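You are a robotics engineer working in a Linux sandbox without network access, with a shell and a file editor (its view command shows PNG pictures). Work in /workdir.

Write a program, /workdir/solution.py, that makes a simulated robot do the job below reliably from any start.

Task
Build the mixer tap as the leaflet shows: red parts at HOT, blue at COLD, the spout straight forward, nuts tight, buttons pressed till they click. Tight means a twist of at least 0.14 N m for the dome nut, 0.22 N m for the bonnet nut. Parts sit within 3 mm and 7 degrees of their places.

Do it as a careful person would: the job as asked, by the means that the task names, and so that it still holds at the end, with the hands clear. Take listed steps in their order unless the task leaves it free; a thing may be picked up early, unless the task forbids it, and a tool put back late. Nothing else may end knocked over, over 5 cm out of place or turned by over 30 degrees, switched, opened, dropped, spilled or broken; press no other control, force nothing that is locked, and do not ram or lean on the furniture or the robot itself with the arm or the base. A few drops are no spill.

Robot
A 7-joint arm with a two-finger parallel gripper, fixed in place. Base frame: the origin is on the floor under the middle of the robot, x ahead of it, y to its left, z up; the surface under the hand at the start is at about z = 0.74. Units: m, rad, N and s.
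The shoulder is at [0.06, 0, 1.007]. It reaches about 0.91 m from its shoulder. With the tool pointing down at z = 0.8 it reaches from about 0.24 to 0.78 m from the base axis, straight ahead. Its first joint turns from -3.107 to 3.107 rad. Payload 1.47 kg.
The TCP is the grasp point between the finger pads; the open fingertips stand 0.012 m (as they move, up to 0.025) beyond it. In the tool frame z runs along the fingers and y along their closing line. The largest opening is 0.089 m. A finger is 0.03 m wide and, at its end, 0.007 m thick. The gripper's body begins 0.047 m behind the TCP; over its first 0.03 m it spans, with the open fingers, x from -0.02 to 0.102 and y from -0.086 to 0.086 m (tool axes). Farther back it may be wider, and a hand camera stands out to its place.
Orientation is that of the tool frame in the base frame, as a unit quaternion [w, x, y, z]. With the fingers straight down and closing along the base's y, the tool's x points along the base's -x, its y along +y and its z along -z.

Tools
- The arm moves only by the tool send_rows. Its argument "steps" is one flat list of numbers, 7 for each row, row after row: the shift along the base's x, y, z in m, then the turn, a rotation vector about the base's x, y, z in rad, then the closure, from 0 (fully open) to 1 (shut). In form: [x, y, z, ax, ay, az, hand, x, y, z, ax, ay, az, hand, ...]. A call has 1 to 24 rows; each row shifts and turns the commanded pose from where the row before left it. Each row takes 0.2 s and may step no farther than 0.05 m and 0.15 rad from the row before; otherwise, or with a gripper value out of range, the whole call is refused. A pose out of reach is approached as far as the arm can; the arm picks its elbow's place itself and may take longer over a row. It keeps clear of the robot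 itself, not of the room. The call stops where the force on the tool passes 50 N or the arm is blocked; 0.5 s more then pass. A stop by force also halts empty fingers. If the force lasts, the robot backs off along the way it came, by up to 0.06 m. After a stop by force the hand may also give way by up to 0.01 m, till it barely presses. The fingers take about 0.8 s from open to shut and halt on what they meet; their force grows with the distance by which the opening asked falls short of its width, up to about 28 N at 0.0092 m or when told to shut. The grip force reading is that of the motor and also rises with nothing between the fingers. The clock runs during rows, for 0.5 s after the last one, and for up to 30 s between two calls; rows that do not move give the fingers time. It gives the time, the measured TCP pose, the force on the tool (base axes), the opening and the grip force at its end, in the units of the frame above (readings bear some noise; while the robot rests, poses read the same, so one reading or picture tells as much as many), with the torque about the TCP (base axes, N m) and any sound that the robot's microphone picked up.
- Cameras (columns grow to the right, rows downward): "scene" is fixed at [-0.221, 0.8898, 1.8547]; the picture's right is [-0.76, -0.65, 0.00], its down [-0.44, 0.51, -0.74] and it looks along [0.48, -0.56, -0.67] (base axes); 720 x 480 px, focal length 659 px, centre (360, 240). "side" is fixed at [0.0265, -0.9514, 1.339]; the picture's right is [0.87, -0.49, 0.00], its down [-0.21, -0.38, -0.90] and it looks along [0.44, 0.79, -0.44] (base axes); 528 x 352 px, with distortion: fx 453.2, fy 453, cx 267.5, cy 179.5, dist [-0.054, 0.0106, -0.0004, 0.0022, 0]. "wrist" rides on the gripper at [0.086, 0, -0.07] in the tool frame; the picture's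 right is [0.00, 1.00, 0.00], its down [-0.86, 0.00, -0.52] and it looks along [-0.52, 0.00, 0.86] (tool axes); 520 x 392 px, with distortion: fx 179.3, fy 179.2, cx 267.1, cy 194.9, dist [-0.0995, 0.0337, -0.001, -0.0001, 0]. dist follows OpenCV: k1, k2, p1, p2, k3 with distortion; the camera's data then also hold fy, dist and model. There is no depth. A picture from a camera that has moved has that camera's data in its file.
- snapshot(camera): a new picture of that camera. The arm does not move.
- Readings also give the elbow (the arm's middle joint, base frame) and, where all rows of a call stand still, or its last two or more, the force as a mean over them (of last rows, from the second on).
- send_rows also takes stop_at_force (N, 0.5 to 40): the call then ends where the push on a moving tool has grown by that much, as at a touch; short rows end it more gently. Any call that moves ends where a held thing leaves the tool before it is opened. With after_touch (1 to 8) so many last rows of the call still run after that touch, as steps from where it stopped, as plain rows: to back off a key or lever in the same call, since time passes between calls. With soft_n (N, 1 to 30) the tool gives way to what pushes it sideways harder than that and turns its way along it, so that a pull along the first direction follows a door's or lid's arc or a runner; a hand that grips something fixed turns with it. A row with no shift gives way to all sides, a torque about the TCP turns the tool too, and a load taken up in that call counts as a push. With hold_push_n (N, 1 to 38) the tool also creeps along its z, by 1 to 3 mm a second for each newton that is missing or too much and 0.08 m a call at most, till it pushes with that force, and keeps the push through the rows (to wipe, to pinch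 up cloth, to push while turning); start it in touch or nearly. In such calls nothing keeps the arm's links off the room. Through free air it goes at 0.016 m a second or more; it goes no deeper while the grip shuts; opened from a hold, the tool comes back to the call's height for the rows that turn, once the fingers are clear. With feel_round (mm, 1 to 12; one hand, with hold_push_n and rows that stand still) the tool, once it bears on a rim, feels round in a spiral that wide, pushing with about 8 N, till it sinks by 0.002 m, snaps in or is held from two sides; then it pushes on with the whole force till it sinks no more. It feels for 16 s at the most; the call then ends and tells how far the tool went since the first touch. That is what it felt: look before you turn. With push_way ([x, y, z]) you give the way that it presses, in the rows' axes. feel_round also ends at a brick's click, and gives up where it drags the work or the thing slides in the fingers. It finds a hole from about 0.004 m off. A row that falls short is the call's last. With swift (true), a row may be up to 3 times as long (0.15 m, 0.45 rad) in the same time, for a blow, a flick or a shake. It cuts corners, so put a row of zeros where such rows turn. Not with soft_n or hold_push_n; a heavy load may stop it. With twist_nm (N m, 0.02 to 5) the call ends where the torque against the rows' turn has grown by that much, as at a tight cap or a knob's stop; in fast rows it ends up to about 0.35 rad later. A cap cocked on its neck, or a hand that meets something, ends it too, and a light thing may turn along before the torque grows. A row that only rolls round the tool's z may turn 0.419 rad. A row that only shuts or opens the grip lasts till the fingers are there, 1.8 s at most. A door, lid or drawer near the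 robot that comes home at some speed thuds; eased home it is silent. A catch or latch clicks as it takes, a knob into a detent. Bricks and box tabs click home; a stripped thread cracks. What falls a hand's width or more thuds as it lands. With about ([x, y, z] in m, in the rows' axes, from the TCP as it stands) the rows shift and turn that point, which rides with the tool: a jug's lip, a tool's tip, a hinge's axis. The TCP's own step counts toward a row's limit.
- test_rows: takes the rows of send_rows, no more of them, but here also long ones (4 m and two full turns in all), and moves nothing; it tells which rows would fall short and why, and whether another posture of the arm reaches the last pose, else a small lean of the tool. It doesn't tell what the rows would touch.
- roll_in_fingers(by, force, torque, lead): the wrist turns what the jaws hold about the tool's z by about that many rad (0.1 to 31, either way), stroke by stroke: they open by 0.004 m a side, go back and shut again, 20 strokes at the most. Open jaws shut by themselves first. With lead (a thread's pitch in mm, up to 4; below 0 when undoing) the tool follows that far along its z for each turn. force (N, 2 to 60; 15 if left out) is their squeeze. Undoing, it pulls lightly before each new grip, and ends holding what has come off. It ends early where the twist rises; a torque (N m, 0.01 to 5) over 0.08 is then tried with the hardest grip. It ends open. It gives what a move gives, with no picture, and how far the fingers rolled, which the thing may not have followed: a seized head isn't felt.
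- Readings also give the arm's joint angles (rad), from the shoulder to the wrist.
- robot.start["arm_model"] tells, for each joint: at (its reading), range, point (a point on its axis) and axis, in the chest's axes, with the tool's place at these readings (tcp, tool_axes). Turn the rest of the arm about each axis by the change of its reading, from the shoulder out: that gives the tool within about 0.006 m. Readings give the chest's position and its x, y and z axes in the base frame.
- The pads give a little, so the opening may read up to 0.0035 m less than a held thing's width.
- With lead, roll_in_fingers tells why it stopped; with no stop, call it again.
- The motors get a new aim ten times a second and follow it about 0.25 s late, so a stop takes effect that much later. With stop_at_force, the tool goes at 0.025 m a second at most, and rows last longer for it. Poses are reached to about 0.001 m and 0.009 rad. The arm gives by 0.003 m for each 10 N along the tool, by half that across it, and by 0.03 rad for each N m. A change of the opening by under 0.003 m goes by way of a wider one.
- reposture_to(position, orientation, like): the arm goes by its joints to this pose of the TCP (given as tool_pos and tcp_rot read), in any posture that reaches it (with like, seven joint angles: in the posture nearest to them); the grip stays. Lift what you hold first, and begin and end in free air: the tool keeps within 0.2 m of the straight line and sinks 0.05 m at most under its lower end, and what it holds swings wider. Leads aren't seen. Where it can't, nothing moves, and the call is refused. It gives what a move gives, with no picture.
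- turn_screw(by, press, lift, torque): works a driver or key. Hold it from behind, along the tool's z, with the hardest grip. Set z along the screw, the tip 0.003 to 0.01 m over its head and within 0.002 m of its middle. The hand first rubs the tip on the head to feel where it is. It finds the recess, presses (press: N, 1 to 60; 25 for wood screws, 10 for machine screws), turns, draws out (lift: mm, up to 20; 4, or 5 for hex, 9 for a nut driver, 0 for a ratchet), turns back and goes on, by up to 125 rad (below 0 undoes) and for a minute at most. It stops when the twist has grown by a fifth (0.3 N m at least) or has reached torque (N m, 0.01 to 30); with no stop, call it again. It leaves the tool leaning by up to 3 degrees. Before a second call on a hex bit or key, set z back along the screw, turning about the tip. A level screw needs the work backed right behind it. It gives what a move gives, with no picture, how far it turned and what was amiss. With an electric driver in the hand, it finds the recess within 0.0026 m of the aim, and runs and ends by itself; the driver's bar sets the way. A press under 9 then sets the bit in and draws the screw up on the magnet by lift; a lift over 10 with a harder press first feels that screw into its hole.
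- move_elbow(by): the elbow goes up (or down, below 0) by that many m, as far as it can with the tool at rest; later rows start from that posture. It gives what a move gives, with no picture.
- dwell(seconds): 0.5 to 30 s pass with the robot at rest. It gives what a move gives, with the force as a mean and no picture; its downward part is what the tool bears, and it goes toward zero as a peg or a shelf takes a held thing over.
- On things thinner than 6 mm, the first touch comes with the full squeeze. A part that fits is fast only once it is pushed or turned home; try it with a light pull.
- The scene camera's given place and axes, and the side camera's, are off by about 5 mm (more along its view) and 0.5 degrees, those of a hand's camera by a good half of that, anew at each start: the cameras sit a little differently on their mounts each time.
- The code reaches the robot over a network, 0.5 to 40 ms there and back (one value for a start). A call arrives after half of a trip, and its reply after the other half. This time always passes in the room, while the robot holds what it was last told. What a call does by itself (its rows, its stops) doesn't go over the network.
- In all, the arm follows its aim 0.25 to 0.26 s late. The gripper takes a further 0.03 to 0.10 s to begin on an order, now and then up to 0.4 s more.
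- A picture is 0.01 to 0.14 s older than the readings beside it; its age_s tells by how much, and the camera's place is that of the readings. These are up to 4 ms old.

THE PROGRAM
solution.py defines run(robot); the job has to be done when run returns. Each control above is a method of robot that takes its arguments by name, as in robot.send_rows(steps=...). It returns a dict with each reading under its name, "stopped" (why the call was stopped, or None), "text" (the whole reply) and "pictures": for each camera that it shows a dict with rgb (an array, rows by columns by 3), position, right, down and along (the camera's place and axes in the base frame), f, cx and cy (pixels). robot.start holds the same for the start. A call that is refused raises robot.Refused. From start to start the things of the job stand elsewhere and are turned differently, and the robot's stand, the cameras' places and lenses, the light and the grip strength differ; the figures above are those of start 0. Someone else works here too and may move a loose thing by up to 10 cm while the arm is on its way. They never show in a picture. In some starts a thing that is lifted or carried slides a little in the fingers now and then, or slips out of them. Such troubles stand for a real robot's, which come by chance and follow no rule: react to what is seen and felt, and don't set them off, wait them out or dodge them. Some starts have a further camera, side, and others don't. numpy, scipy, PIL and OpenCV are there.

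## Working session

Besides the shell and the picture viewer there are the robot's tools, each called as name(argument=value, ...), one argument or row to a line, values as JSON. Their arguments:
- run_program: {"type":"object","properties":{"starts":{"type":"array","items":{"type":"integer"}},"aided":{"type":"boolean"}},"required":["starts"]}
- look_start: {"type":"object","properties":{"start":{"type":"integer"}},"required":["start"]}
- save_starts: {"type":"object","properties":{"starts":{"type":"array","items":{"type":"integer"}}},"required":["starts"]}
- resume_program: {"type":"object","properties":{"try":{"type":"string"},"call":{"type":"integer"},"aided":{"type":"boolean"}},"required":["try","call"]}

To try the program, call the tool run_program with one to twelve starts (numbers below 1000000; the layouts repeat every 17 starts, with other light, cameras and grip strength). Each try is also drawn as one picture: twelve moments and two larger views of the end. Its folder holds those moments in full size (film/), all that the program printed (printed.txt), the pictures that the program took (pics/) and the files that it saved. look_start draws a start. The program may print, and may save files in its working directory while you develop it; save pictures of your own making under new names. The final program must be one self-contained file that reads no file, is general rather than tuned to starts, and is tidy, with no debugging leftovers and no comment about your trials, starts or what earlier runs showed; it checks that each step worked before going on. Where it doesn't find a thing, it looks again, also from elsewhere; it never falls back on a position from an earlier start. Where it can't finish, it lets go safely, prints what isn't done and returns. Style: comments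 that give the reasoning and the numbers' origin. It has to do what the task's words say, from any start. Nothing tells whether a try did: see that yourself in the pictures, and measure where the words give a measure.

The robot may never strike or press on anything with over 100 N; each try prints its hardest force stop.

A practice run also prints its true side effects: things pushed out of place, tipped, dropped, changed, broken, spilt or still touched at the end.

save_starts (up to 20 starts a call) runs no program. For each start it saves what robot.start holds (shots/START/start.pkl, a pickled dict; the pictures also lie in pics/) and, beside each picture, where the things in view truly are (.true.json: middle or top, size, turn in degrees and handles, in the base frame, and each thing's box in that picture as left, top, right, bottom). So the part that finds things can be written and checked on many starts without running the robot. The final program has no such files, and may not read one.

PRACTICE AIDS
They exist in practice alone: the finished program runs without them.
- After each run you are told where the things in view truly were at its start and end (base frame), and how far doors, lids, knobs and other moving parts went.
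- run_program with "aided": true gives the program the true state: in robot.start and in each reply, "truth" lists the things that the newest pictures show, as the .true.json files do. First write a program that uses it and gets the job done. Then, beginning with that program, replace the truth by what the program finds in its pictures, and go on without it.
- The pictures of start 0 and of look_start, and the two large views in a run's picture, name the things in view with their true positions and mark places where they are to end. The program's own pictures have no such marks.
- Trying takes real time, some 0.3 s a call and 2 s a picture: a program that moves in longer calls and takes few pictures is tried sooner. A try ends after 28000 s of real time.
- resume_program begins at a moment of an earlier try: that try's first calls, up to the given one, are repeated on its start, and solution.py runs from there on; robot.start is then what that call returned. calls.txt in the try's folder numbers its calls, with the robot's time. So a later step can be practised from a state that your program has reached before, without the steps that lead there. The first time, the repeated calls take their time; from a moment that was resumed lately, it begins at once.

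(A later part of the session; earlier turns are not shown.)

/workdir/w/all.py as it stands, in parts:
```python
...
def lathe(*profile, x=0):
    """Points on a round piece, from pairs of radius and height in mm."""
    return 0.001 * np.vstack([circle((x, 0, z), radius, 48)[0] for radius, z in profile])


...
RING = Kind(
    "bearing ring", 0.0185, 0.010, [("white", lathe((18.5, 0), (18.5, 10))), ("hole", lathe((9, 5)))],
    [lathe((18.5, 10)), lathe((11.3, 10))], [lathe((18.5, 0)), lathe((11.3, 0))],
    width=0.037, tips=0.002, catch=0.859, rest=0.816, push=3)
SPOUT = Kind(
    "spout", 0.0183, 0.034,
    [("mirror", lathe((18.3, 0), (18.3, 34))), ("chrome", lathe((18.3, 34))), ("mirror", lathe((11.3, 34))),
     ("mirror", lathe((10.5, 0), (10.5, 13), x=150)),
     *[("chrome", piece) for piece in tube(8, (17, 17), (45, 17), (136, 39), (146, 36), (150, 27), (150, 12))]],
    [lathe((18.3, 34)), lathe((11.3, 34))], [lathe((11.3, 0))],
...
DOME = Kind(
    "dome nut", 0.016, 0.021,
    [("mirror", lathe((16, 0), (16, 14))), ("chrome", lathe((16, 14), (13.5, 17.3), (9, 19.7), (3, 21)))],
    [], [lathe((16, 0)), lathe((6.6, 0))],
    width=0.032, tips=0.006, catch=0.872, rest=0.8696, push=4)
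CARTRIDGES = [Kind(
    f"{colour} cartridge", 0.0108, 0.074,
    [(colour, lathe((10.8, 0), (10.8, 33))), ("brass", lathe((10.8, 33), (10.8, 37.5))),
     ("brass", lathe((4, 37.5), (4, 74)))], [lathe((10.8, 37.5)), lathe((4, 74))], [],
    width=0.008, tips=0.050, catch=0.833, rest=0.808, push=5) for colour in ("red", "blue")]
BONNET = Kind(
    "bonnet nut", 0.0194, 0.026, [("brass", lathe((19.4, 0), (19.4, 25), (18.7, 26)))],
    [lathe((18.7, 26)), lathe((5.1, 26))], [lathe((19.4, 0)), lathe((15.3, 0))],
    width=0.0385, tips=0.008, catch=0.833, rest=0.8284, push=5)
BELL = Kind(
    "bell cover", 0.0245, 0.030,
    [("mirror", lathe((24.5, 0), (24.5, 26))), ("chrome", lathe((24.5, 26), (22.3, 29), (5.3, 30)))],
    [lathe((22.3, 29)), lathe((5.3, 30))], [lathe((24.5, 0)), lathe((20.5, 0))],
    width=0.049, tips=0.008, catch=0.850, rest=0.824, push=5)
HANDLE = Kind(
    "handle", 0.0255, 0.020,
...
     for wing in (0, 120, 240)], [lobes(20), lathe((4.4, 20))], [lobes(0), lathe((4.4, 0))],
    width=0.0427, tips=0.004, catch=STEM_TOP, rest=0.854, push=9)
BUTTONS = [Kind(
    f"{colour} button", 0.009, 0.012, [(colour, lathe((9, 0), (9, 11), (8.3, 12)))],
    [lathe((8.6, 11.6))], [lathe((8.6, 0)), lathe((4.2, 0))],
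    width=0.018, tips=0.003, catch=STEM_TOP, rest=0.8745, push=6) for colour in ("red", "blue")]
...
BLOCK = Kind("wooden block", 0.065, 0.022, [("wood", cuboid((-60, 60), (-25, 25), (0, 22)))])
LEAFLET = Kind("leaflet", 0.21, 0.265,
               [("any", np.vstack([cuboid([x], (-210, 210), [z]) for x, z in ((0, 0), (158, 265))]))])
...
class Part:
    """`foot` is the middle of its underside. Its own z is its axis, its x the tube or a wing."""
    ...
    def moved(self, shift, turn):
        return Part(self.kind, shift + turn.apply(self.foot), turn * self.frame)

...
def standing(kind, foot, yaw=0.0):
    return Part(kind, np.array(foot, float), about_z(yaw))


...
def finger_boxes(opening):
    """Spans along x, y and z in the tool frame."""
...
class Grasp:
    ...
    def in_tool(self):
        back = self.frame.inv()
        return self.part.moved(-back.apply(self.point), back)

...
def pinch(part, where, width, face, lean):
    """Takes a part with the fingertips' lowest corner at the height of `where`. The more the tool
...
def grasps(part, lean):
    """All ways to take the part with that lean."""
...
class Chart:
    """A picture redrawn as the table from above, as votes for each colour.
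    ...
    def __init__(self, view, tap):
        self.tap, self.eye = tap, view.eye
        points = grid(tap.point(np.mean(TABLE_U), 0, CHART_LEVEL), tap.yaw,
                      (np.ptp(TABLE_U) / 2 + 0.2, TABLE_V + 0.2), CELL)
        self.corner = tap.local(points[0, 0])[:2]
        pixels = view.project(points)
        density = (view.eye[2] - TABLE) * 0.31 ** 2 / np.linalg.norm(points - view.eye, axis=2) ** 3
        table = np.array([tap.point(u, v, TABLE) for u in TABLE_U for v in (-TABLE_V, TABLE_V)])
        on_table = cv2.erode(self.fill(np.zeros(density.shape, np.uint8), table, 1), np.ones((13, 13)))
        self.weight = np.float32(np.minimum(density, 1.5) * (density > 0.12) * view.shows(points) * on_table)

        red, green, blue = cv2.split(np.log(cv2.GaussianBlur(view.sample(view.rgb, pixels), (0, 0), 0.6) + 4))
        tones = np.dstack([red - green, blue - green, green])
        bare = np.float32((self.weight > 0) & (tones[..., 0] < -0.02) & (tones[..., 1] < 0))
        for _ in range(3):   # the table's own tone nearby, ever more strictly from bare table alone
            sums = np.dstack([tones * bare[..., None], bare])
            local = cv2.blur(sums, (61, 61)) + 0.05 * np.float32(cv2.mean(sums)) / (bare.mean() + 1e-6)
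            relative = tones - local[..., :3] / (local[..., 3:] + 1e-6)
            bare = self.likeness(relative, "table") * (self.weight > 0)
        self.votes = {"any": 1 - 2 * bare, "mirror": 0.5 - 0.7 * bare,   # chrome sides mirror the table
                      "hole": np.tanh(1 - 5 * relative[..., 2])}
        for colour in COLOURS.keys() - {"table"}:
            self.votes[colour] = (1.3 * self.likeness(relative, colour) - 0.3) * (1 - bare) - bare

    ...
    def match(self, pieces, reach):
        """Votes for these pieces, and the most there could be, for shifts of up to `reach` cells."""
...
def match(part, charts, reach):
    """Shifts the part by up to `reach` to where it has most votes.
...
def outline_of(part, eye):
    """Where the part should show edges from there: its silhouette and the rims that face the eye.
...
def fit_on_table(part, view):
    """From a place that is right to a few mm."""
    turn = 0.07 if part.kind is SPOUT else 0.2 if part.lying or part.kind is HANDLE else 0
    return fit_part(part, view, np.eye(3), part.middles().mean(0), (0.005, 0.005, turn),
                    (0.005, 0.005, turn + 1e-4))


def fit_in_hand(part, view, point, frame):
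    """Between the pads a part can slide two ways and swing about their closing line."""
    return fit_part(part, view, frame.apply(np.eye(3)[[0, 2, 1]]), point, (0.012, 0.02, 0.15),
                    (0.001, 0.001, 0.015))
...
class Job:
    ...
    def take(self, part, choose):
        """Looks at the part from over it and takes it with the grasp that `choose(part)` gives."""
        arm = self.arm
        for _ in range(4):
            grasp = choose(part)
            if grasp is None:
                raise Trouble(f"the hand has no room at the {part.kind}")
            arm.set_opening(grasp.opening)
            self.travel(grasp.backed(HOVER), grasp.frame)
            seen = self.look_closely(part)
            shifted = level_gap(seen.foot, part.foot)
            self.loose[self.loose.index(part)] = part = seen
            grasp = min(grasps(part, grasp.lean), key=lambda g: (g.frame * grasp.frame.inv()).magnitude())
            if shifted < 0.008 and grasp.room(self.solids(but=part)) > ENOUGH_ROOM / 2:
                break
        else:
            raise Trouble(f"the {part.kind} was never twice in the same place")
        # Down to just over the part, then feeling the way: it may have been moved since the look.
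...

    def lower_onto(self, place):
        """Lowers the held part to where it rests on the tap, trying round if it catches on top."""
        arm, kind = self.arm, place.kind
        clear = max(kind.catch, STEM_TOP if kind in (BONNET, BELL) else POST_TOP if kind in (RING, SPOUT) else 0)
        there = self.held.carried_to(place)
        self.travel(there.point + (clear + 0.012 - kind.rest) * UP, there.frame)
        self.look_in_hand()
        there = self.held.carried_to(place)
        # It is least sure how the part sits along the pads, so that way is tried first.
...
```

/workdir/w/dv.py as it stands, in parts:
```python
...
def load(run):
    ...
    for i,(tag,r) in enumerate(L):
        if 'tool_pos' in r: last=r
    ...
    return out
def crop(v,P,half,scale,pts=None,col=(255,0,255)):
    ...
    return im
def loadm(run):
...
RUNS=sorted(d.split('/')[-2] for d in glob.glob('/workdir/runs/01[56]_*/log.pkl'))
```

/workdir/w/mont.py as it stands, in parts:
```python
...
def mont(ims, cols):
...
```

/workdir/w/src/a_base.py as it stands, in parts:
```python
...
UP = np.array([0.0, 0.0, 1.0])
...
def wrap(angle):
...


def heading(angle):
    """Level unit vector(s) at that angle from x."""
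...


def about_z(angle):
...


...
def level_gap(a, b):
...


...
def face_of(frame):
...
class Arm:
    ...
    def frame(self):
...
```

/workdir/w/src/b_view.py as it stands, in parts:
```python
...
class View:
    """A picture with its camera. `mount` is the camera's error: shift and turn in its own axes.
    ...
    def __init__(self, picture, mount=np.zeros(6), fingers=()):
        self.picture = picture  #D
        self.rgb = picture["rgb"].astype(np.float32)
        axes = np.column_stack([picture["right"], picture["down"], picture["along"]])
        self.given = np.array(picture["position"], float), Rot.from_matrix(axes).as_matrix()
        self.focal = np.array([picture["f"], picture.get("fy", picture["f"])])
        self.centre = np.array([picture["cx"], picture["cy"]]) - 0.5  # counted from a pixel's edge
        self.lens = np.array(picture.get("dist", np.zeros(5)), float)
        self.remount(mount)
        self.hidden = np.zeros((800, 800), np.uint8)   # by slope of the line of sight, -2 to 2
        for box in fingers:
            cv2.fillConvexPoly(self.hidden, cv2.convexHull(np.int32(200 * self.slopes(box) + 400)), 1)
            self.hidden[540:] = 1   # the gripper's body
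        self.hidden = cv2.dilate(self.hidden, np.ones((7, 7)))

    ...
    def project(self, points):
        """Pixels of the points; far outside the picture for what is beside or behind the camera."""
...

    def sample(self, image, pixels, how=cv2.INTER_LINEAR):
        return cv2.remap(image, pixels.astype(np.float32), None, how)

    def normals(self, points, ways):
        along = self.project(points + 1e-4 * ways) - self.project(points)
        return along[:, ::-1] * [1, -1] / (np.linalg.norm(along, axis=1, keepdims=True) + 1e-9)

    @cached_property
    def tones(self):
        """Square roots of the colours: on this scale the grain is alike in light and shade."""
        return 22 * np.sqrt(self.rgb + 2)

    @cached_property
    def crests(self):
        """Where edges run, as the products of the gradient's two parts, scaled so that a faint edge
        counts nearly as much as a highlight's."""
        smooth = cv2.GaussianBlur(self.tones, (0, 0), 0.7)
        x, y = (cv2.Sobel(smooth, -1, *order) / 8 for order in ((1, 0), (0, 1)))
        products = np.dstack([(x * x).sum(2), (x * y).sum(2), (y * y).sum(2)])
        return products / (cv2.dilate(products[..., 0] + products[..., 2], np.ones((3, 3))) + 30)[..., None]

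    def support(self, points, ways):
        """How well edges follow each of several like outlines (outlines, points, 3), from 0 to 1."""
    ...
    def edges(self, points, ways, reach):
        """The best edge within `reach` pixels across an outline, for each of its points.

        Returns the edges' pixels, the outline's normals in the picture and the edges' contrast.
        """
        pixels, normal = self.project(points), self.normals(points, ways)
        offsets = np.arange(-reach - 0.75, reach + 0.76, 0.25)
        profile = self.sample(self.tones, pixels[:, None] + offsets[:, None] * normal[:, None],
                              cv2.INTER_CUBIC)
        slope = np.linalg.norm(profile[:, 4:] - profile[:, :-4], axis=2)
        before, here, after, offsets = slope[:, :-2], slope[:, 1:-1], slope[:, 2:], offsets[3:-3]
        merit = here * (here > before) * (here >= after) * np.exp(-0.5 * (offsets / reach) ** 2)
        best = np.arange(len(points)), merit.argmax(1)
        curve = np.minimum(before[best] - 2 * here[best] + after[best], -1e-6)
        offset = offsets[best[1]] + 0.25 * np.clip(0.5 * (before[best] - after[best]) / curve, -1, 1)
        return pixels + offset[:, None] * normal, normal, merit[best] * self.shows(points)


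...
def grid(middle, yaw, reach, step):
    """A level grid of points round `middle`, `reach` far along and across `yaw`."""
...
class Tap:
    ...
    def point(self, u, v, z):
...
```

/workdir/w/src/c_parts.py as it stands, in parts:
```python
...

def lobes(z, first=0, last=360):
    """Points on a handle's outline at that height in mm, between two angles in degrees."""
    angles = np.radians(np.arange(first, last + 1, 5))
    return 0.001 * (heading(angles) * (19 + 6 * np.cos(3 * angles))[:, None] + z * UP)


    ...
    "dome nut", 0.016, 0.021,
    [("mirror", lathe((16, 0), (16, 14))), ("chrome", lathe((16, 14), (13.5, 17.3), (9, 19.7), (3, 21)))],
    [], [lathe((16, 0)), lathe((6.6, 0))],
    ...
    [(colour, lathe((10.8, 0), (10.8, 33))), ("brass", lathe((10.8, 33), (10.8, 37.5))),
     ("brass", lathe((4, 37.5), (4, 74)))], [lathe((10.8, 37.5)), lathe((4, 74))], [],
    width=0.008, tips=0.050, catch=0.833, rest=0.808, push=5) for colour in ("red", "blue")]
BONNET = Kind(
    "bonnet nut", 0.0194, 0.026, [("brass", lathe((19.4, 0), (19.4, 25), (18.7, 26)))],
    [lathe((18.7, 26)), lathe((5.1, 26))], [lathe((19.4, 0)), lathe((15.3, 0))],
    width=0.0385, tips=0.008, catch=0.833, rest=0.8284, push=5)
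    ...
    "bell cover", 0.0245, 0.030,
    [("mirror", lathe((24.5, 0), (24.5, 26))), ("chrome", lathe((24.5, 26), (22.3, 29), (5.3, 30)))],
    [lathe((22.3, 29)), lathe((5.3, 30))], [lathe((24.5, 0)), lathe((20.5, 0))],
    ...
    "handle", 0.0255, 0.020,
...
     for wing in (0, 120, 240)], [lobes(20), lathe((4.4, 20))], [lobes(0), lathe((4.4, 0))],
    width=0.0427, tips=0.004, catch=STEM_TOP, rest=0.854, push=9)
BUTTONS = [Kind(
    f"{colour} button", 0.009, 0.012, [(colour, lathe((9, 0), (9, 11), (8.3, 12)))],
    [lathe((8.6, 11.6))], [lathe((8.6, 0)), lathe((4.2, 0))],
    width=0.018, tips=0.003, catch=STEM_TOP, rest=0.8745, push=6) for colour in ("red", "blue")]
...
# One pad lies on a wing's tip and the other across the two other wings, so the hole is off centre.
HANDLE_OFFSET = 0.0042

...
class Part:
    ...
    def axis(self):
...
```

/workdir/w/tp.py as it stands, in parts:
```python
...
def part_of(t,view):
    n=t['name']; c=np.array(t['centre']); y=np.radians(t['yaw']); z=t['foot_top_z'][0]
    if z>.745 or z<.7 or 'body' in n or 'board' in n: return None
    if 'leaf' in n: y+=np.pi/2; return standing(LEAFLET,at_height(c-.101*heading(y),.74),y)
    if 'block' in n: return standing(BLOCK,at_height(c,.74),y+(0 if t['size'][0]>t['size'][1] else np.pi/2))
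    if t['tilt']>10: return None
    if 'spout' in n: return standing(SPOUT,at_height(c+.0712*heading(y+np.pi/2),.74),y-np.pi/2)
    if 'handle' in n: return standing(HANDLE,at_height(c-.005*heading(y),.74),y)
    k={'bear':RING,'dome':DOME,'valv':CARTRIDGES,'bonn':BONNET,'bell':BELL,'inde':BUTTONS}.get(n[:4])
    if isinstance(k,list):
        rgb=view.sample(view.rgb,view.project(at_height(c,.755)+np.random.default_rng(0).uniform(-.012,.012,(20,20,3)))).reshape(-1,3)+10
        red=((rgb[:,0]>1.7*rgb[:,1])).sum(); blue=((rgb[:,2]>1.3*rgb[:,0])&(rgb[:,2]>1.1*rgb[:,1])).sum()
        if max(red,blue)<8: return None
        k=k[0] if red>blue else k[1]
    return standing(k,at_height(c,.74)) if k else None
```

View /tmp/b.png

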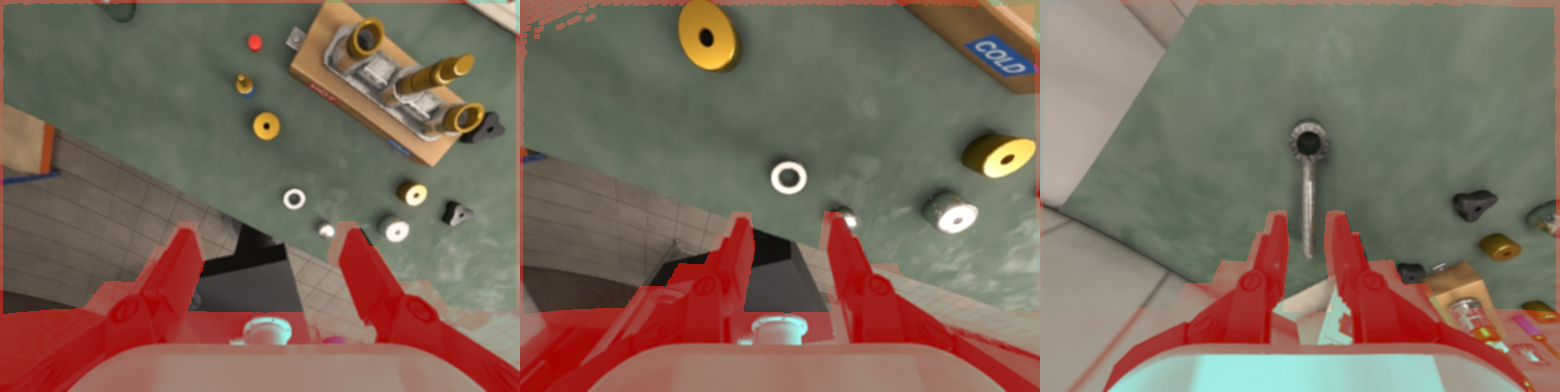

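```bash
cd /workdir/w; python3 - <<'E'
s=open('src/b_view.py').read()
s=s.replace('self.sample(self.tones, pixels[:, None] + offsets[:, None] * normal[:, None],\n                              cv2.INTER_CUBIC)','self.sample(self.rgb, pixels[:, None] + offsets[:, None] * normal[:, None], cv2.INTER_CUBIC)')
a=s.index('    @cached_property\n    def tones'); b=s.index('        x, y = (cv2.Sobel')
s=s[:a]+'''    @cached_property
    def crests(self):
        """Where edges run, as the products of the gradient's two parts, scaled so that a faint edge
        counts nearly as much as a highlight's. Hue is stressed: grey may be as bright as the table."""
        red, green, blue = cv2.split(cv2.GaussianBlur(self.rgb, (0, 0), 0.7))
        smooth = np.dstack([1.5 * green, 3 * (red - green), 3 * (blue - green)])
'''+s[b:]
s=s.replace('np.ones((7, 7))','np.ones((13, 13))')
open('src/b_view.py','w').write(s)
E
rm /tmp/cache_*; cat > mkset.py <<'E'
from tp import *
H=[];I=[]
KN={k.name:k for k in [RING,SPOUT,DOME,*CARTRIDGES,BONNET,BELL,HANDLE,*BUTTONS]}
for r in RUNS:
    V,tap=loadm(r); names={}
    for l in open(f'/workdir/runs/{r}/dbg.txt'):
        if 'inhand' in l: names[int(l[1:l.index(']')])-1]=l.split('inhand ')[1].split(' [')[0]
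    mount=pickle.load(open(f'/tmp/cache_{r}.pkl','rb'))[2]
    for v in V:
        base=dict(run=r,i=v.i,pic=v.picture,mount=mount,pos=v.pos,fr=v.fr.as_quat(),op=v.last['opening'],tap=(tap.middle,tap.yaw))
        if v.tag[2][-2]=='look_closely':
            aim=v.pos+v.fr.apply([0,0,.11]); P=[p for t in v.truth if (p:=part_of(t,v)) and p.kind not in(BLOCK,LEAFLET)]
            if not P: continue
            p=min(P,key=lambda p:level_gap(p.point([.04*(p.kind is SPOUT),0,0]),aim))
            if level_gap(p.point([.04*(p.kind is SPOUT),0,0]),aim)<.04: H.append(dict(base,kind=p.kind.name,foot=p.foot,yaw=p.yaw))
        if v.i in names and v.tag[2][-3]=='lower_onto':
            k=KN[names[v.i]]; key={'bearing':'bear','spout':'spout','dome':'dome','cartridge':'valve','bonnet':'bonn','bell':'bell','handle':'handle','button':'index'}
            key=[b for a,b in key.items() if a in k.name][0]
            T=[t for t in v.truth if key in t['name']]
            if not T: continue
            t=min(T,key=lambda t:np.linalg.norm(v.pos-t['centre'])); 
            if np.linalg.norm(v.pos-t['centre'])<.09: I.append(dict(base,kind=k.name,t=t))
pickle.dump((H,I),open('/tmp/sets.pkl','wb')); print(len(H),len(I))
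E
python3 mkset.py
cat > hs.py <<'E'
from dv import *
from collections import defaultdict
H,I=pickle.load(open('/tmp/sets.pkl','rb'))
KN={k.name:k for k in [RING,SPOUT,DOME,*CARTRIDGES,BONNET,BELL,HANDLE,*BUTTONS]}
def hv(d):
    fr=Rot.from_quat(d['fr']); v=View(d['pic'],d['mount'],[d['pos']+fr.apply(list(product(*b))) for b in finger_boxes(d['op'])] if 'foot' in d else []); v.fr=fr; v.pos=d['pos']; return v
def short(n): return n.split()[-1] if 'nut' not in n else n
def nominal(d):
    k=KN[d['kind']]; fr=Rot.from_quat(d['fr']); f=face_of(fr); c=np.array(d['t']['centre']); y=np.radians(d['t']['yaw'])
    yaw=f+np.pi if k is SPOUT else f
    if k is HANDLE: yaw=min((f+np.pi/2,f-np.pi/2),key=lambda a:abs(wrap(3*(a-y))))
    p=standing(k,[.5,0,.74],yaw); g=min(grasps(p,0.),key=lambda g:(g.frame*fr.inv()).magnitude())
    if k is not HANDLE and k is not SPOUT: g=pinch(p,p.foot+k.tips*UP,k.width,f,0.)
    n=g.in_tool().moved(d['pos'],fr)
    if k is SPOUT: n=n.moved(.009*UP,Rot.identity()); tr=c+.0712*heading(y+np.pi/2)-.0235*UP
    else: tr=c-k.height/2*UP-(.005*heading(y) if k is HANDLE else 0)
    return n,tr
E
cat > cal.py <<'E'
from hs import *
from scipy.optimize import minimize
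import dataclasses
def lob(z,a0,a3,a6,first=0,last=360):
    an=np.radians(np.arange(first,last+1,5)); return .001*(heading(an)*(a0+a3*np.cos(3*an)+a6*np.cos(6*an))[:,None]+z*UP)
M={'handle':([19,6,.5,1,4.4,20],lambda q:dict(pieces=[('black',np.vstack([lob(z,q[0]-b,q[1],q[2],w-60,w+60) for z,b in((0,0),(q[5]-1.5,0),(q[5],q[3]))]+[lathe((1,0),(1,20))])) for w in(0,120,240)],top_rims=[lob(q[5],q[0]-q[3],q[1],q[2]),lathe((q[4],q[5]))])),
'dome nut':([16,13,13.5,17.3,9,19.7,16,11],lambda q:dict(pieces=[('mirror',lathe((q[0],0),(q[0],q[1]),(q[2],q[3]),(q[4],q[5]),(3,21)))],top_rims=[lathe((q[6],q[7]))])),
'cover':([24.5,24.,26,22.3,29,5.3,30],lambda q:dict(pieces=[('mirror',lathe((q[0],0),(q[1],q[2]),(q[3],q[4]),(q[5],q[6])))],top_rims=[lathe((q[3],q[4])),lathe((q[5],q[6]))])),
'cartridge':([10.8,10.8,37.5,4,74],lambda q:dict(pieces=[('red',lathe((q[0],0),(q[1],q[2]))),('brass',lathe((q[3],q[2]),(q[3],q[4])))],top_rims=[lathe((q[1],q[2])),lathe((q[3],q[4]))])),
'bonnet nut':([19.4,18.7,26,5.1],lambda q:dict(pieces=[('brass',lathe((q[0],0),(q[0],25),(q[1],q[2])))],top_rims=[lathe((q[1],q[2])),lathe((q[3],q[2]))])),
'button':([9,11,8.6,11.6],lambda q:dict(pieces=[('red',lathe((q[0],0),(q[0],q[1]),(q[2],q[3])))],top_rims=[lathe((q[2],q[3]))])),
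'ring':([18.5,10,11.3],lambda q:dict(pieces=[('white',lathe((q[0],0),(q[0],q[1])))],top_rims=[lathe((q[0],q[1])),lathe((q[2],q[1]))]))}
sh=np.array([[a,b,0] for a in(-.0005,0,.0005) for b in(-.0005,0,.0005)])
for n in sys.argv[1:]:
    q0,f=M[n]; D=[(hv(d),standing(KN[d['kind']],d['foot'],d['yaw'])) for d in H if short(d['kind'])==n][:14]
    for d in [d for d in I if short(d['kind'])==n][:12]:
        p,tr=nominal(d)
        if np.linalg.norm(p.foot-tr)<.0016 and d['t']['tilt']<1: D.append((hv(d),p))
    if n=='handle': D=[(v,fit_on_table(p,v)[0] if p.foot[2]<.75 else p) for v,p in D]
    def cost(q):
        tot=0
        for v,p in D:
            pp=Part(dataclasses.replace(p.kind,**f(q)),p.foot,p.frame); pts,w=outline_of(pp,v.eye)
            tot+=v.support(pp.point(pts)+sh[:,None],pp.frame.apply(w)).max()
        return -tot/len(D)+.002*np.square(np.array(q)-q0).sum()
    r=minimize(cost,q0,method='Nelder-Mead',options=dict(maxfev=160,initial_simplex=np.vstack([q0,q0+.7*np.eye(len(q0))])))
    print(n,len(D),q0,round(cost(q0),3),r.x.round(1),round(r.fun,3),flush=True)
E
(python3 cal.py handle cartridge ring & python3 cal.py 'dome nut' cover 'bonnet nut' button; wait)
```

```text
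189 145
dome nut 16 [16, 13, 13.5, 17.3, 9, 19.7, 16, 11] -0.39 [16.  12.9 14.7 18.2  8.8 20.1 14.  11.1] -0.441
handle 16 [19, 6, 0.5, 1, 4.4, 20] -0.605 [18.9  6.1  0.9  1.   4.2 18.8] -0.63
cover 22 [24.5, 24.0, 26, 22.3, 29, 5.3, 30] -0.513 [24.6 22.6 26.1 22.3 29.2  5.3 30.1] -0.535
bonnet nut 21 [19.4, 18.7, 26, 5.1] -0.735 [18.8 18.8 26.3  4.8] -0.761
cartridge 18 [10.8, 10.8, 37.5, 4, 74] -0.579 [10.8 10.7 37.8  3.4 73.4] -0.602
button 19 [9, 11, 8.6, 11.6] -0.746 [ 8.4 11.2  8.8 11.4] -0.769
ring 20 [18.5, 10, 11.3] -0.711 [18.7  9.7 11.5] -0.722
```

```bash
cd /workdir/w; python3 - <<'E'
s=open('src/c_parts.py').read()
s=s.replace('''def lobes(z, first=0, last=360):
    """Points on a handle's outline at that height in mm, between two angles in degrees."""
    angles = np.radians(np.arange(first, last + 1, 5))
    return 0.001 * (heading(angles) * (19 + 6 * np.cos(3 * angles))[:, None] + z * UP)''','''def lobes(z, bevel=0, first=0, last=360):
    """Points on a handle's outline at that height in mm, between two angles in degrees."""
    angles = np.radians(np.arange(first, last + 1, 5))
    radii = 18.9 - bevel + 6.1 * np.cos(3 * angles) + 0.9 * np.cos(6 * angles)
    return 0.001 * (heading(angles) * radii[:, None] + z * UP)''')
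s=s.replace('''[("black", np.vstack([lobes(z, wing - 60, wing + 60) for z in (0, 20)] + [lathe((1, 0), (1, 20))]))
     for wing in (0, 120, 240)], [lobes(20), lathe((4.4, 20))], [lobes(0), lathe((4.4, 0))],''','''[("black", np.vstack([lobes(z, bevel, wing - 60, wing + 60) for z, bevel in ((0, 0), (17.5, 0), (19, 1))]
                         + [lathe((1, 0), (1, 20))])) for wing in (0, 120, 240)],
    [lobes(19, 1), lathe((4.2, 19.5))], [lobes(0), lathe((4.2, 0))],''')
s=s.replace('''[("mirror", lathe((16, 0), (16, 14))), ("chrome", lathe((16, 14), (13.5, 17.3), (9, 19.7), (3, 21)))]''','''[("mirror", lathe((16, 0), (16, 13))), ("chrome", lathe((16, 13), (14.5, 18), (8.8, 20.1), (3, 21)))]''')
s=s.replace('''[("mirror", lathe((24.5, 0), (24.5, 26))), ("chrome", lathe((24.5, 26), (22.3, 29), (5.3, 30)))]''','''[("mirror", lathe((24.6, 0), (22.8, 27))), ("chrome", lathe((22.8, 27), (22.3, 29), (5.3, 30)))]''')
s=s.replace('''lathe((19.4, 0), (19.4, 25), (18.7, 26))''','''lathe((19, 0), (19, 25), (18.8, 26))''').replace('[lathe((18.7, 26)), lathe((5.1, 26))], [lathe((19.4, 0)),','[lathe((18.8, 26)), lathe((4.9, 26))], [lathe((19, 0)),')
s=s.replace('lathe((4, 37.5), (4, 74)))], [lathe((10.8, 37.5)), lathe((4, 74))]','lathe((4, 37.5), (3.5, 73.5)))], [lathe((10.8, 37.5)), lathe((3.5, 73.5))]')
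s=s.replace('lathe((9, 0), (9, 11), (8.3, 12))','lathe((8.6, 0), (8.8, 11.2), (7, 12))').replace('[lathe((8.6, 11.6))]','[lathe((8.7, 11.4))]')
open('src/c_parts.py','w').write(s)
E
cat > m1.py <<'E'
from hs import *
acc=[]
for d in H:
    if d['kind']!='handle': continue
    v=hv(d); p=standing(HANDLE,d['foot'],d['yaw']); f,s=fit_on_table(p,v)
    print((about_z(-p.yaw).apply(p.foot+.005*heading(p.yaw)-f.foot)*1e3).round(1)[:2],round(np.degrees(wrap(f.yaw-p.yaw)),1),round(s,2),end=' | ')
    im=v.sample(v.rgb,v.project(grid(f.foot+.019*UP,f.yaw,(.032,.032),.0002)),cv2.INTER_CUBIC); acc.append(np.clip(im/im.mean()*110,0,255))
A=np.mean(acc,0); g=cv2.GaussianBlur(np.array(acc).transpose(1,2,0,3).reshape(321,321,-1),(0,0),1); G=np.hypot(*np.gradient(g,axis=(0,1))).mean(2)
cv2.imwrite('/tmp/a.png',mont([np.uint8(A[...,::-1]),np.uint8(np.dstack([G/G.max()*255]*3))]+[np.uint8(a[...,::-1]) for a in acc[:6]],4))
E
python3 m1.py
```

```text
[6.  0.8] -0.4 0.87 | [6.2 0.3] -0.1 0.9 | [ 4.9 -1.5] 0.7 0.83 | [ 4.5 -0.2] -0.6 0.82 | [ 6.3 -0.3] -0.4 0.84 | [6.1 0. ] 0.8 0.86 | [5.9 0.3] 0.4 0.8 | [6.  0.4] 0.0 0.8 | [ 5.9 -0.4] -0.8 0.81 | [ 5.6 -0.8] -0.2 0.81 | [5.  0.6] -0.1 0.7 | [ 6.2 -0.2] 0.3 0.88 | [6.4 0.3] 0.2 0.76 | [ 6.4 -0.6] 0.7 0.88 | [4.2 0.1] -0.8 0.83 | [ 4.7 -0.3] 0.4 0.72 | [ 4.9 -0.3] 1.2 0.74 | [4.7 0.7] 0.1 0.73 | [5.6 0.5] 1.2 0.84 | [5.3 1.4] 0.8 0.73 | [5.4 0.6] 0.7 0.8 | [4.8 0.1] -1.3 0.73 | [ 5.6 -0.7] 0.1 0.83 | [5.7 0.1] 0.1 0.79 | [5.  0.6] 0.3 0.86 | [ 5.7 -0.2] 0.8 0.89 | [5.4 0. ] 0.5 0.88 | 
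```

View /tmp/a.png

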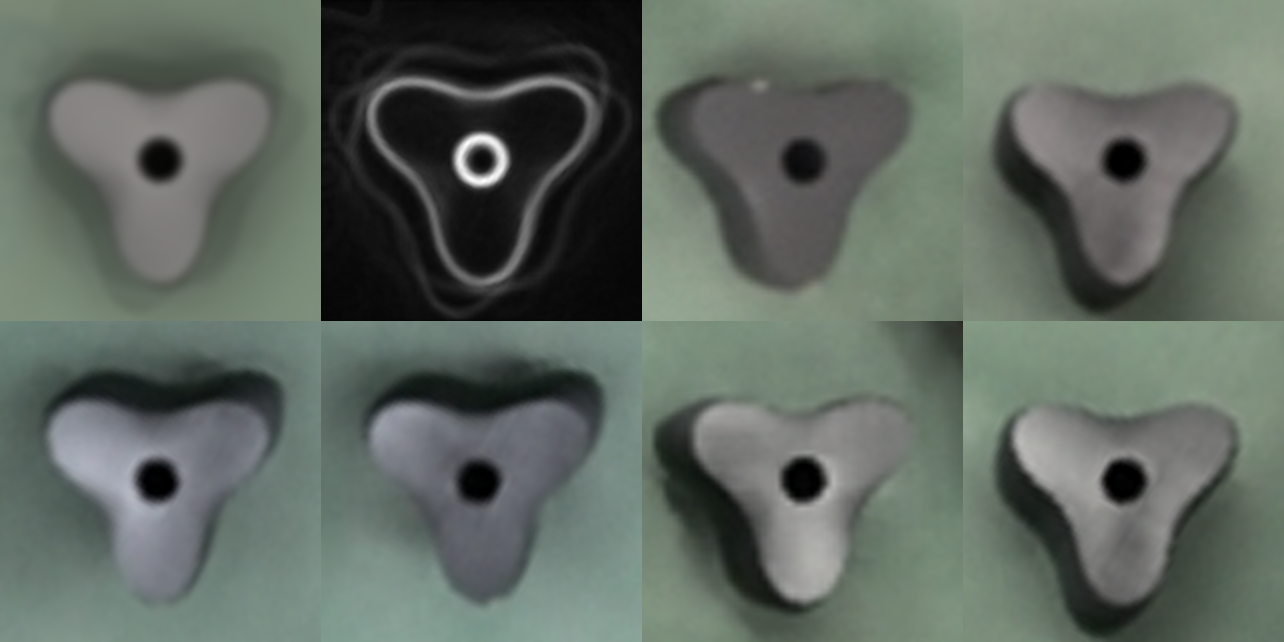

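```bash
cd /workdir/w; sed -i 's/HANDLE_OFFSET = 0.0042/HANDLE_OFFSET = 0.0056/' src/c_parts.py; sed -i 's/c-.005\*heading/c-.0056*heading/' tp.py stub.py; sed -i 's/(.005\*heading(y)/(.0056*heading(y)/' hs.py; python3 mkset.py; cat > t4.py <<'E'
from hs import *
import time
rng=np.random.default_rng(0); R=defaultdict(list); bad=[]; t0=time.time()
for d in H:
    v=hv(d); p=standing(KN[d['kind']],d['foot'],d['yaw']); tap=Tap(*d['tap'])
    g=Part(p.kind,p.foot+[*rng.normal(0,.003,2),0],about_z(rng.normal(0,.06 if p.kind is HANDLE else .02*(p.kind is SPOUT)))*p.frame)
    _,sh,m=match(g,[Chart(v,tap)],.014)
    f,share=fit_on_table(m,v)
    b=about_z(-face_of(v.fr)); e=b.apply(f.foot-p.foot)*1e3; e0=b.apply(m.foot-p.foot)*1e3
    R[short(d['kind'])].append([e0[0],e0[1],sh,e[0],e[1],np.degrees(wrap(f.yaw-p.yaw)),share])
    if np.hypot(*e[:2])>1.6: bad.append(crop(v,p.point([0,0,.015]),36,3,f.point(outline_of(f,v.eye)[0])[::2]))
for n,x in R.items():
    x=np.array(x); print(n,len(x),'mean',x.mean(0).round(2),'sd',x.std(0).round(2),'max',abs(x).max(0).round(1),'min',x[:,[2,6]].min(0).round(2))
print(time.time()-t0,len(bad))
if bad: cv2.imwrite('/tmp/a.png',mont(bad[:21],7))
E
cat > t5.py <<'E'
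from hs import *
import time
rng=np.random.default_rng(0); R=defaultdict(list); bad=[]; t0=time.time()
for d in I:
    v=hv(d); n,tr=nominal(d)
    if len(sys.argv)>1: n=n.moved(v.fr.apply([rng.normal(0,.002),0,-abs(rng.normal(0,.005))]),Rot.identity())
    f,share=fit_in_hand(n,v,v.pos+v.fr.apply([0,0,.02]),v.fr)
    b=v.fr.inv(); e=b.apply(f.foot-tr)*1e3; e0=b.apply(n.foot-tr)*1e3; tilt=np.degrees(np.arccos(min(f.axis[2],1)))
    R[short(d['kind'])].append([*e,tilt-d['t']['tilt'],share])
    if abs(e[0])>1.5 or abs(e[2])>2.2 or (np.linalg.norm(e0)>2 and len(sys.argv)==1):
        print(d['run'],d['i'],d['kind'],'nom',e0.round(1),'fit',e.round(1),round(tilt,1),d['t']['tilt'],round(share,2)); bad.append(crop(v,f.point([0,0,f.kind.height/2]),54,2,f.point(outline_of(f,v.eye)[0])[::2]))
for n,x in R.items():
    x=np.array(x); print(n,len(x),'mean',x.mean(0).round(2),'sd',x.std(0).round(2),'max',abs(x).max(0).round(1),'min',x[:,4].min(0).round(2))
print(time.time()-t0,len(bad))
if bad: cv2.imwrite('/tmp/b.png',mont(bad[:28],7))
E
python3 t4.py > /tmp/o4 & python3 t5.py; wait; cat /tmp/o4
```

```text
189 145
015_start0 106 spout nom [  1.4   0.2 -19.3] fit [ 0.4  0.2 -1.5] 0.4 0 0.56
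015_start0 120 dome nut nom [-0.3 -0.4 -2.1] fit [ 0.1 -0.4 -0.4] 0.1 0 0.83
015_start0 182 red cartridge nom [ 0.9 -0.3  1.9] fit [ 2.6 -0.3  3.2] 1.7 0 0.42
015_start0 208 blue cartridge nom [ 0.8 -0.3 -2.8] fit [-2.5 -0.3  5. ] 3.1 0 0.64
015_start0 221 bonnet nut nom [1.3 0.2 0.2] fit [1.6 0.2 0.1] 0.8 0 0.84
015_start0 348 handle nom [-1.9 -0.1  1. ] fit [-1.9 -0.1  1. ] 0.7 0 0.79
015_start0 361 red button nom [-0.8 -0.4  1.4] fit [-3.6 -0.4  2.8] 3.7 0 0.75
015_start13 133 spout nom [  2.1   0.  -18.4] fit [-0.7  0.   0.8] 1.9 0 0.5
015_start13 147 dome nut nom [ 1.4 -0.3 -1.7] fit [-0.1 -0.3 -1. ] 0.1 0 0.88
015_start13 209 red cartridge nom [-0.1  0.6 -2.7] fit [ 0.   0.6 -1.3] 0.7 0 0.61
015_start13 222 blue cartridge nom [-2.8 -0.   1.3] fit [-3.  -0.   5.1] 2.7 0 0.63
015_start13 236 bonnet nut nom [-2.6 -0.5 -0.8] fit [ 0.8 -0.5 -1.2] 1.1 0 0.78
015_start13 273 bonnet nut nom [-0.3 -0.  -2.3] fit [ 0.9 -0.  -1.2] 0.7 0 0.9
015_start13 308 bell cover nom [ 3.   0.2 -0.6] fit [-0.3  0.2  0.4] 0.2 0 0.71
015_start13 337 handle nom [-3.6 -0.2  0.4] fit [-1.1 -0.2 -0.7] 0.1 1 0.72
015_start13 354 handle nom [-2.9 -0.3 -1.4] fit [-2.9 -0.3  2.5] 0.4 0 0.65
015_start13 367 red button nom [-2.   0.5  0.6] fit [-1.4  0.5  1.5] 0.2 0 0.77
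015_start13 380 blue button nom [-2.4  0.7 -3.5] fit [-1.5  0.7  1. ] 2.8 0 0.84
015_start2 82 spout nom [ -2.6  -0.4 -19.1] fit [-0.8 -0.4 -0.1] 0.2 0 0.73
015_start2 96 dome nut nom [-2.  -0.4  1.5] fit [-0.7 -0.4 -0.2] 0.2 0 0.88
015_start2 158 red cartridge nom [ 2.9 -0.2 -0.5] fit [ 2.1 -0.2  0.6] 1.0 0 0.54
015_start2 283 handle nom [-2.5  0.3 -2.3] fit [-2.1  0.3  0.4] 0.8 0 0.83
015_start2 297 handle nom [-0.8 -0.1  0.6] fit [-1.8 -0.1 -0.3] 0.8 0 0.74
016_start18 71 spout nom [ -0.8  -0.6 -16.6] fit [-1.4 -0.6  1.5] 0.1 0 0.67
016_start18 163 blue cartridge nom [2.2 0.3 3.1] fit [1.8 0.3 3.3] 0.2 0 0.46
016_start18 329 bonnet nut nom [ 2.5  0.5 -0.2] fit [ 0.6  0.5 -1.1] 0.2 0 0.79
016_start18 414 handle nom [ 1.4 -0.3 -0.2] fit [-3.2 -0.3  1.5] 0.3 0 0.71
016_start18 454 blue button nom [ 2.2 -0.2  2.9] fit [-2.4 -0.2  2.9] 2.0 0 0.78
016_start21 54 bearing ring nom [-1.   0.1  1.4] fit [-1.6  0.1  1.4] 4.3 0 0.68
016_start21 83 spout nom [  2.3   0.3 -15.8] fit [-0.7  0.3  1.4] 0.3 0 0.54
016_start21 97 dome nut nom [-2.6 -0.1 -0.1] fit [-1.  -0.1 -0.4] 4.8 0 0.88
016_start21 160 red cartridge nom [ 0.2 -0.1  1.2] fit [-2.3 -0.1  4.1] 2.4 0 0.51
016_start21 320 bell cover nom [ 1.2 -0.1 -3.7] fit [ 0.6 -0.1 -0.6] 0.2 0 0.78
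016_start21 333 handle nom [0.4 0.3 1.8] fit [-1.6  0.3  1.2] 0.8 0 0.78
016_start21 346 handle nom [-2.6  0.2  1.6] fit [-1.9  0.2  1.5] 0.4 0 0.76
016_start22 55 spout nom [  1.2  -0.1 -19.8] fit [-0.2 -0.1 -0.1] 0.2 0 0.71
016_start22 69 dome nut nom [ 3.   0.4 -2.8] fit [ 0.7  0.4 -1.4] 0.3 0 0.81
016_start23 45 spout nom [  1.2  -0.7 -19.1] fit [-0.8 -0.7 -0.1] 0.3 0 0.72
016_start23 60 dome nut nom [-2.5 -0.5 -1.8] fit [-1.  -0.5 -0.6] 3.7 1 0.75
016_start23 159 bonnet nut nom [-0.2 -0.6 -1.9] fit [ 0.4 -0.6 -0.3] 1.2 0 0.86
016_start25 62 spout nom [  0.   -0.3 -17.4] fit [-1.  -0.3  0.8] 0.9 0 0.6
016_start25 145 red cartridge nom [ 0.9 -0.4  1.9] fit [ 0.6 -0.4 -0.7] 0.2 0 0.54
016_start25 158 blue cartridge nom [-1.6  0.5  0.9] fit [-1.8  0.5 -0. ] 0.2 0 0.63
016_start25 172 bonnet nut nom [-0.6 -0.5 -2.1] fit [ 1.5 -0.5 -1.2] 1.1 0 0.79
016_start25 210 bonnet nut nom [-0.3  0.2 -0.3] fit [ 1.6  0.2 -1.1] 0.9 0 0.83
016_start25 275 handle nom [-3.2 -0.5 -3.1] fit [-1.7 -0.5  0.4] 0.1 0 0.78
016_start25 288 handle nom [-1.2  0.5  3.2] fit [-3.1  0.5  1.1] 2.0 0 0.69
016_start25 327 blue button nom [-2.7  0.4  0.8] fit [-1.4  0.4  0.7] 2.1 0 0.68
016_start26 322 bearing ring nom [ 3.5  0.3 -1.2] fit [-0.4  0.3  0.7] 1.2 0 0.76
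016_start26 350 spout nom [ -1.8   0.6 -16.9] fit [-1.1  0.6  0.5] 0.5 0 0.72
016_start26 366 dome nut nom [2.4 0.7 0.4] fit [-1.8  0.7 -0.4] 12.3 2 0.75
016_start26 435 red cartridge nom [  1.    0.4 -19.1] fit [-0.1  0.4  0.7] 0.2 0 0.75
016_start26 450 blue cartridge nom [-0.5  0.5 -1.4] fit [0.3 0.5 2.3] 2.3 0 0.6
016_start26 501 bonnet nut nom [-0.6 -0.2  3.5] fit [ 0.4 -0.2  0.1] 1.1 0 0.58
016_start26 563 handle nom [-1.7 -0.4 -1.8] fit [-2.  -0.4  1.3] 0.2 0 0.72
016_start26 602 blue button nom [ 1.4  0.  -1.6] fit [-1.8  0.   2.4] 3.2 0 0.8
016_start27 46 spout nom [  0.3  -0.1 -17.5] fit [-2.2 -0.1  0.3] 0.4 0 0.62
016_start27 144 red cartridge nom [ 0.2  0.5 -2.1] fit [-0.8  0.5 -0.5] 0.5 0 0.59
016_start27 157 blue cartridge nom [ 0.7 -0.8 -2.3] fit [ 0.1 -0.8 -1.7] 1.0 0 0.39
016_start27 171 bonnet nut nom [0.7 0.4 2.1] fit [ 0.3  0.4 -0. ] 0.9 0 0.83
016_start27 368 handle nom [-6.6 -0.1 -0.2] fit [-1.1 -0.1  0.3] 1.0 0 0.51
016_start27 441 handle nom [-0.3  0.5 -2.8] fit [-2.4  0.5  0.8] 0.6 0 0.66
016_start27 454 handle nom [ 1.3  0.1 -4.3] fit [-1.5  0.1 -1.3] 2.9 5 0.69
016_start27 489 red button nom [ 1.8 -0.2 -0.6] fit [-3.8 -0.2  2.3] 2.6 0 0.76
016_start27 502 blue button nom [ 3.9  0.2 -1. ] fit [-3.3  0.2  3. ] 3.6 0 0.86
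016_start28 57 spout nom [  1.7   0.9 -16.4] fit [-0.8  0.9  1.2] 0.6 0 0.72
016_start28 71 dome nut nom [-1.6 -0.2  2. ] fit [-0.7 -0.2  0.1] 3.5 0 0.83
016_start28 134 red cartridge nom [-2.6 -0.1  0.2] fit [-2.2 -0.1  3.6] 2.0 0 0.69
016_start28 147 blue cartridge nom [1.  0.2 2. ] fit [1.3 0.2 3. ] 0.2 1 0.59
016_start28 160 bonnet nut nom [-2.9 -0.2 -1.6] fit [ 0.6 -0.2 -0.2] 1.5 0 0.85
016_start28 250 bell cover nom [ 0.6 -0.2  3. ] fit [ 0.2 -0.2  0.5] 0.3 0 0.77
016_start28 263 handle nom [ 0.2  0.7 -3.7] fit [-0.5  0.7  0.1] 0.1 0 0.78
016_start29 53 bearing ring nom [-0.9 -0.4 -2.3] fit [-0.8 -0.4  0.1] 0.2 0 0.74
016_start29 66 spout nom [  0.1  -0.6 -17.9] fit [-1.1 -0.6  1.3] 0.5 0 0.75
016_start29 179 blue cartridge nom [ 0.2  0.3 -0.1] fit [-1.2  0.3  3.4] 2.1 0 0.57
016_start29 192 bonnet nut nom [-0.7 -0.   0.7] fit [ 1.7 -0.  -0.5] 1.0 0 0.82
016_start32 80 spout nom [ -1.6  -0.5 -15. ] fit [-1.3 -0.5  1.4] 0.6 0 0.56
016_start32 94 dome nut nom [ 3.1 -0.1 -0.2] fit [ 0.1 -0.1 -0.7] 0.2 0 0.76
ring 13 mean [-0.49  0.08  0.16  1.19  0.79] sd [0.51 0.24 0.61 1.11 0.06] max [1.6 0.4 1.4 4.3 0.9] min 0.68
spout 13 mean [-0.9  -0.08  0.58  0.52  0.65] sd [0.58 0.47 0.83 0.44 0.08] max [2.2 0.9 1.5 1.9 0.7] min 0.5
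dome nut 13 mean [-0.31  0.01 -0.77  1.7   0.79] sd [0.73 0.47 0.59 2.92 0.06] max [ 1.8  0.7  2.2 10.3  0.9] min 0.71
cartridge 22 mean [-0.24  0.08  1.37  1.02  0.57] sd [1.5  0.39 2.13 1.01 0.08] max [3.  0.8 5.1 3.1 0.7] min 0.39
bonnet nut 23 mean [ 0.85 -0.05 -0.6   0.83  0.79] sd [0.53 0.32 0.47 0.39 0.09] max [1.7 0.6 1.2 1.5 0.9] min 0.58
cover 22 mean [-0.18 -0.09  0.02  0.28  0.71] sd [0.45 0.31 0.44 0.11 0.07] max [0.9 0.6 0.8 0.5 0.8] min 0.53
handle 21 mean [-1.69  0.09  0.58  0.36  0.73] sd [0.74 0.36 0.82 0.75 0.07] max [3.2 0.7 2.5 2.1 0.9] min 0.51
button 18 mean [-1.35  0.05  1.46  2.44  0.78] sd [1.17 0.36 0.92 1.17 0.06] max [3.8 0.7 3.  3.9 0.9] min 0.66
133.57101202011108 78
bonnet nut 33 mean [-1.33 -0.2   0.76  0.06 -0.05  0.    0.91] sd [1.14 0.81 0.16 0.5  0.4  0.   0.03] max [3.3 1.8 0.9 1.1 0.8 0.  1. ] min [0.16 0.82]
ring 14 mean [-1.41 -0.61  0.82  0.11 -0.3   0.    0.92] sd [0.86 0.56 0.05 0.46 0.32 0.   0.03] max [2.8 1.5 0.9 0.8 0.8 0.  1. ] min [0.69 0.84]
spout 22 mean [-1.1  -0.35  0.53 -0.39 -0.02 -0.3   0.71] sd [0.95 1.88 0.07 0.44 0.5  0.68 0.06] max [2.4 4.9 0.6 1.4 1.  2.  0.8] min [0.38 0.57]
dome nut 16 mean [-0.6  -0.17  0.62 -0.35 -0.29  0.    0.71] sd [1.01 0.9  0.04 0.5  1.05 0.   0.09] max [2.9 2.3 0.7 1.4 1.8 0.  0.9] min [0.55 0.52]
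cartridge 27 mean [-0.59 -0.16  0.53 -0.39 -0.02  0.    0.84] sd [0.73 0.86 0.1  0.53 0.53 0.   0.04] max [2.3 2.  0.7 1.3 1.3 0.  0.9] min [0.33 0.73]
cover 29 mean [-1.14 -0.28  0.64 -0.16 -0.13  0.    0.76] sd [1.19 1.37 0.06 0.41 0.89 0.   0.08] max [3.9 4.9 0.8 1.2 3.6 0.  0.9] min [0.49 0.59]
handle 27 mean [-0.32  0.22  0.63 -0.18 -0.26  0.19  0.81] sd [0.9  0.86 0.05 0.54 0.59 0.61 0.06] max [2.2 2.2 0.7 1.2 1.7 1.3 0.9] min [0.51 0.69]
button 21 mean [-0.78 -0.2   0.63 -0.31 -0.05 -0.    0.91] sd [0.99 0.55 0.12 0.61 0.42 0.   0.03] max [2.6 1.3 0.9 1.5 0.8 0.  0.9] min [0.43 0.86]
59.73125696182251 7
```

```bash
cd /workdir/w; cat > m1.py <<'E'
from hs import *
L={l[1:l.index(']')]:l.strip() for l in open('/workdir/runs/016_start25/dbg.txt') if 'inhand' in l}
for d in I:
    if d['run']=='016_start25':
        n,tr=nominal(d); fr=Rot.from_quat(d['fr'])
        print(d['kind'],(fr.inv().apply(n.foot-tr)*1e3).round(1),d['pos'],d['t']['centre'],L[str(d['i']+1)])
E
python3 m1.py; cat t5.py | head -8
```

```text
bearing ring [-0.6 -0.2 -1.6] [0.5503 0.0303 0.913 ] [0.551, 0.03, 0.89] [43] inhand bearing ring [ 0.5  0.2 -0.1] tilt 0 open 0.0369
spout [  0.   -0.3 -17.4] [0.5123 0.0321 0.9252] [0.481, 0.032, 0.908] [63] inhand spout [ 0.2 -0.  -0. ] tilt 0 open 0.016
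dome nut [ 0.2  0.7 -0.2] [0.551  0.0297 0.9194] [0.551, 0.029, 0.899] [79] inhand dome nut [-0.4 -0.7 -0.8] tilt 1 open 0.0305
red cartridge [ 0.9 -0.4  1.9] [0.5515 0.1045 0.9189] [0.551, 0.104, 0.883] [146] inhand red cartridge [-0.7  0.4 -1. ] tilt 0 open 0.0084
blue cartridge [-1.6  0.5  0.9] [ 0.5475 -0.0484  0.9179] [0.549, -0.048, 0.881] [159] inhand blue cartridge [-0.2 -0.6  0.5] tilt 0 open 0.0088
bonnet nut [-0.6 -0.5 -2.1] [0.5515 0.1044 0.9283] [0.551, 0.105, 0.907] [173] inhand bonnet nut [-0.5  0.4  0.2] tilt 0 open 0.038
bonnet nut [-0.3  0.2 -0.3] [ 0.5503 -0.0451  0.9265] [0.55, -0.045, 0.907] [211] inhand bonnet nut [ 0.3 -0.2 -0. ] tilt 0 open 0.0392
bell cover [ 0.5  0.4 -0.2] [0.5536 0.106  0.9241] [0.553, 0.106, 0.908] [247] inhand bell cover [-0.  -0.4 -0. ] tilt 0 open 0.0484
bell cover [-0.1 -0.6 -0.4] [ 0.5482 -0.0466  0.9253] [0.548, -0.047, 0.909] [260] inhand bell cover [ 0.1  0.5 -0.1] tilt 0 open 0.0484
handle [-3.2 -0.5 -3.1] [0.5461 0.1029 0.9268] [0.554, 0.111, 0.906] [276] inhand handle [ 5.2 -3.8  0.2] tilt 0 open 0.0428
handle [-1.2  0.5  3.2] [ 0.5459 -0.0449  0.9185] [0.551, -0.052, 0.904] [289] inhand handle [-4.4  3.7 -0.1] tilt 0 open 0.0433
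red button [-0.5 -0.3 -1.1] [0.5494 0.1061 0.9234] [0.55, 0.106, 0.9] [303] inhand red button [-0.2  0.2 -0.7] tilt 0 open 0.0179
blue button [-2.7  0.4  0.8] [ 0.5472 -0.049   0.9245] [0.549, -0.047, 0.903] [328] inhand blue button [ 0.8 -0.4  0.3] tilt 0 open 0.017
from hs import *
import time
rng=np.random.default_rng(0); R=defaultdict(list); bad=[]; t0=time.time()
for d in I:
    v=hv(d); n,tr=nominal(d)
    if len(sys.argv)>1: n=n.moved(v.fr.apply([rng.normal(0,.002),0,-abs(rng.normal(0,.005))]),Rot.identity())
    f,share=fit_in_hand(n,v,v.pos+v.fr.apply([0,0,.02]),v.fr)
    b=v.fr.inv(); e=b.apply(f.foot-tr)*1e3; e0=b.apply(n.foot-tr)*1e3; tilt=np.degrees(np.arccos(min(f.axis[2],1)))
```

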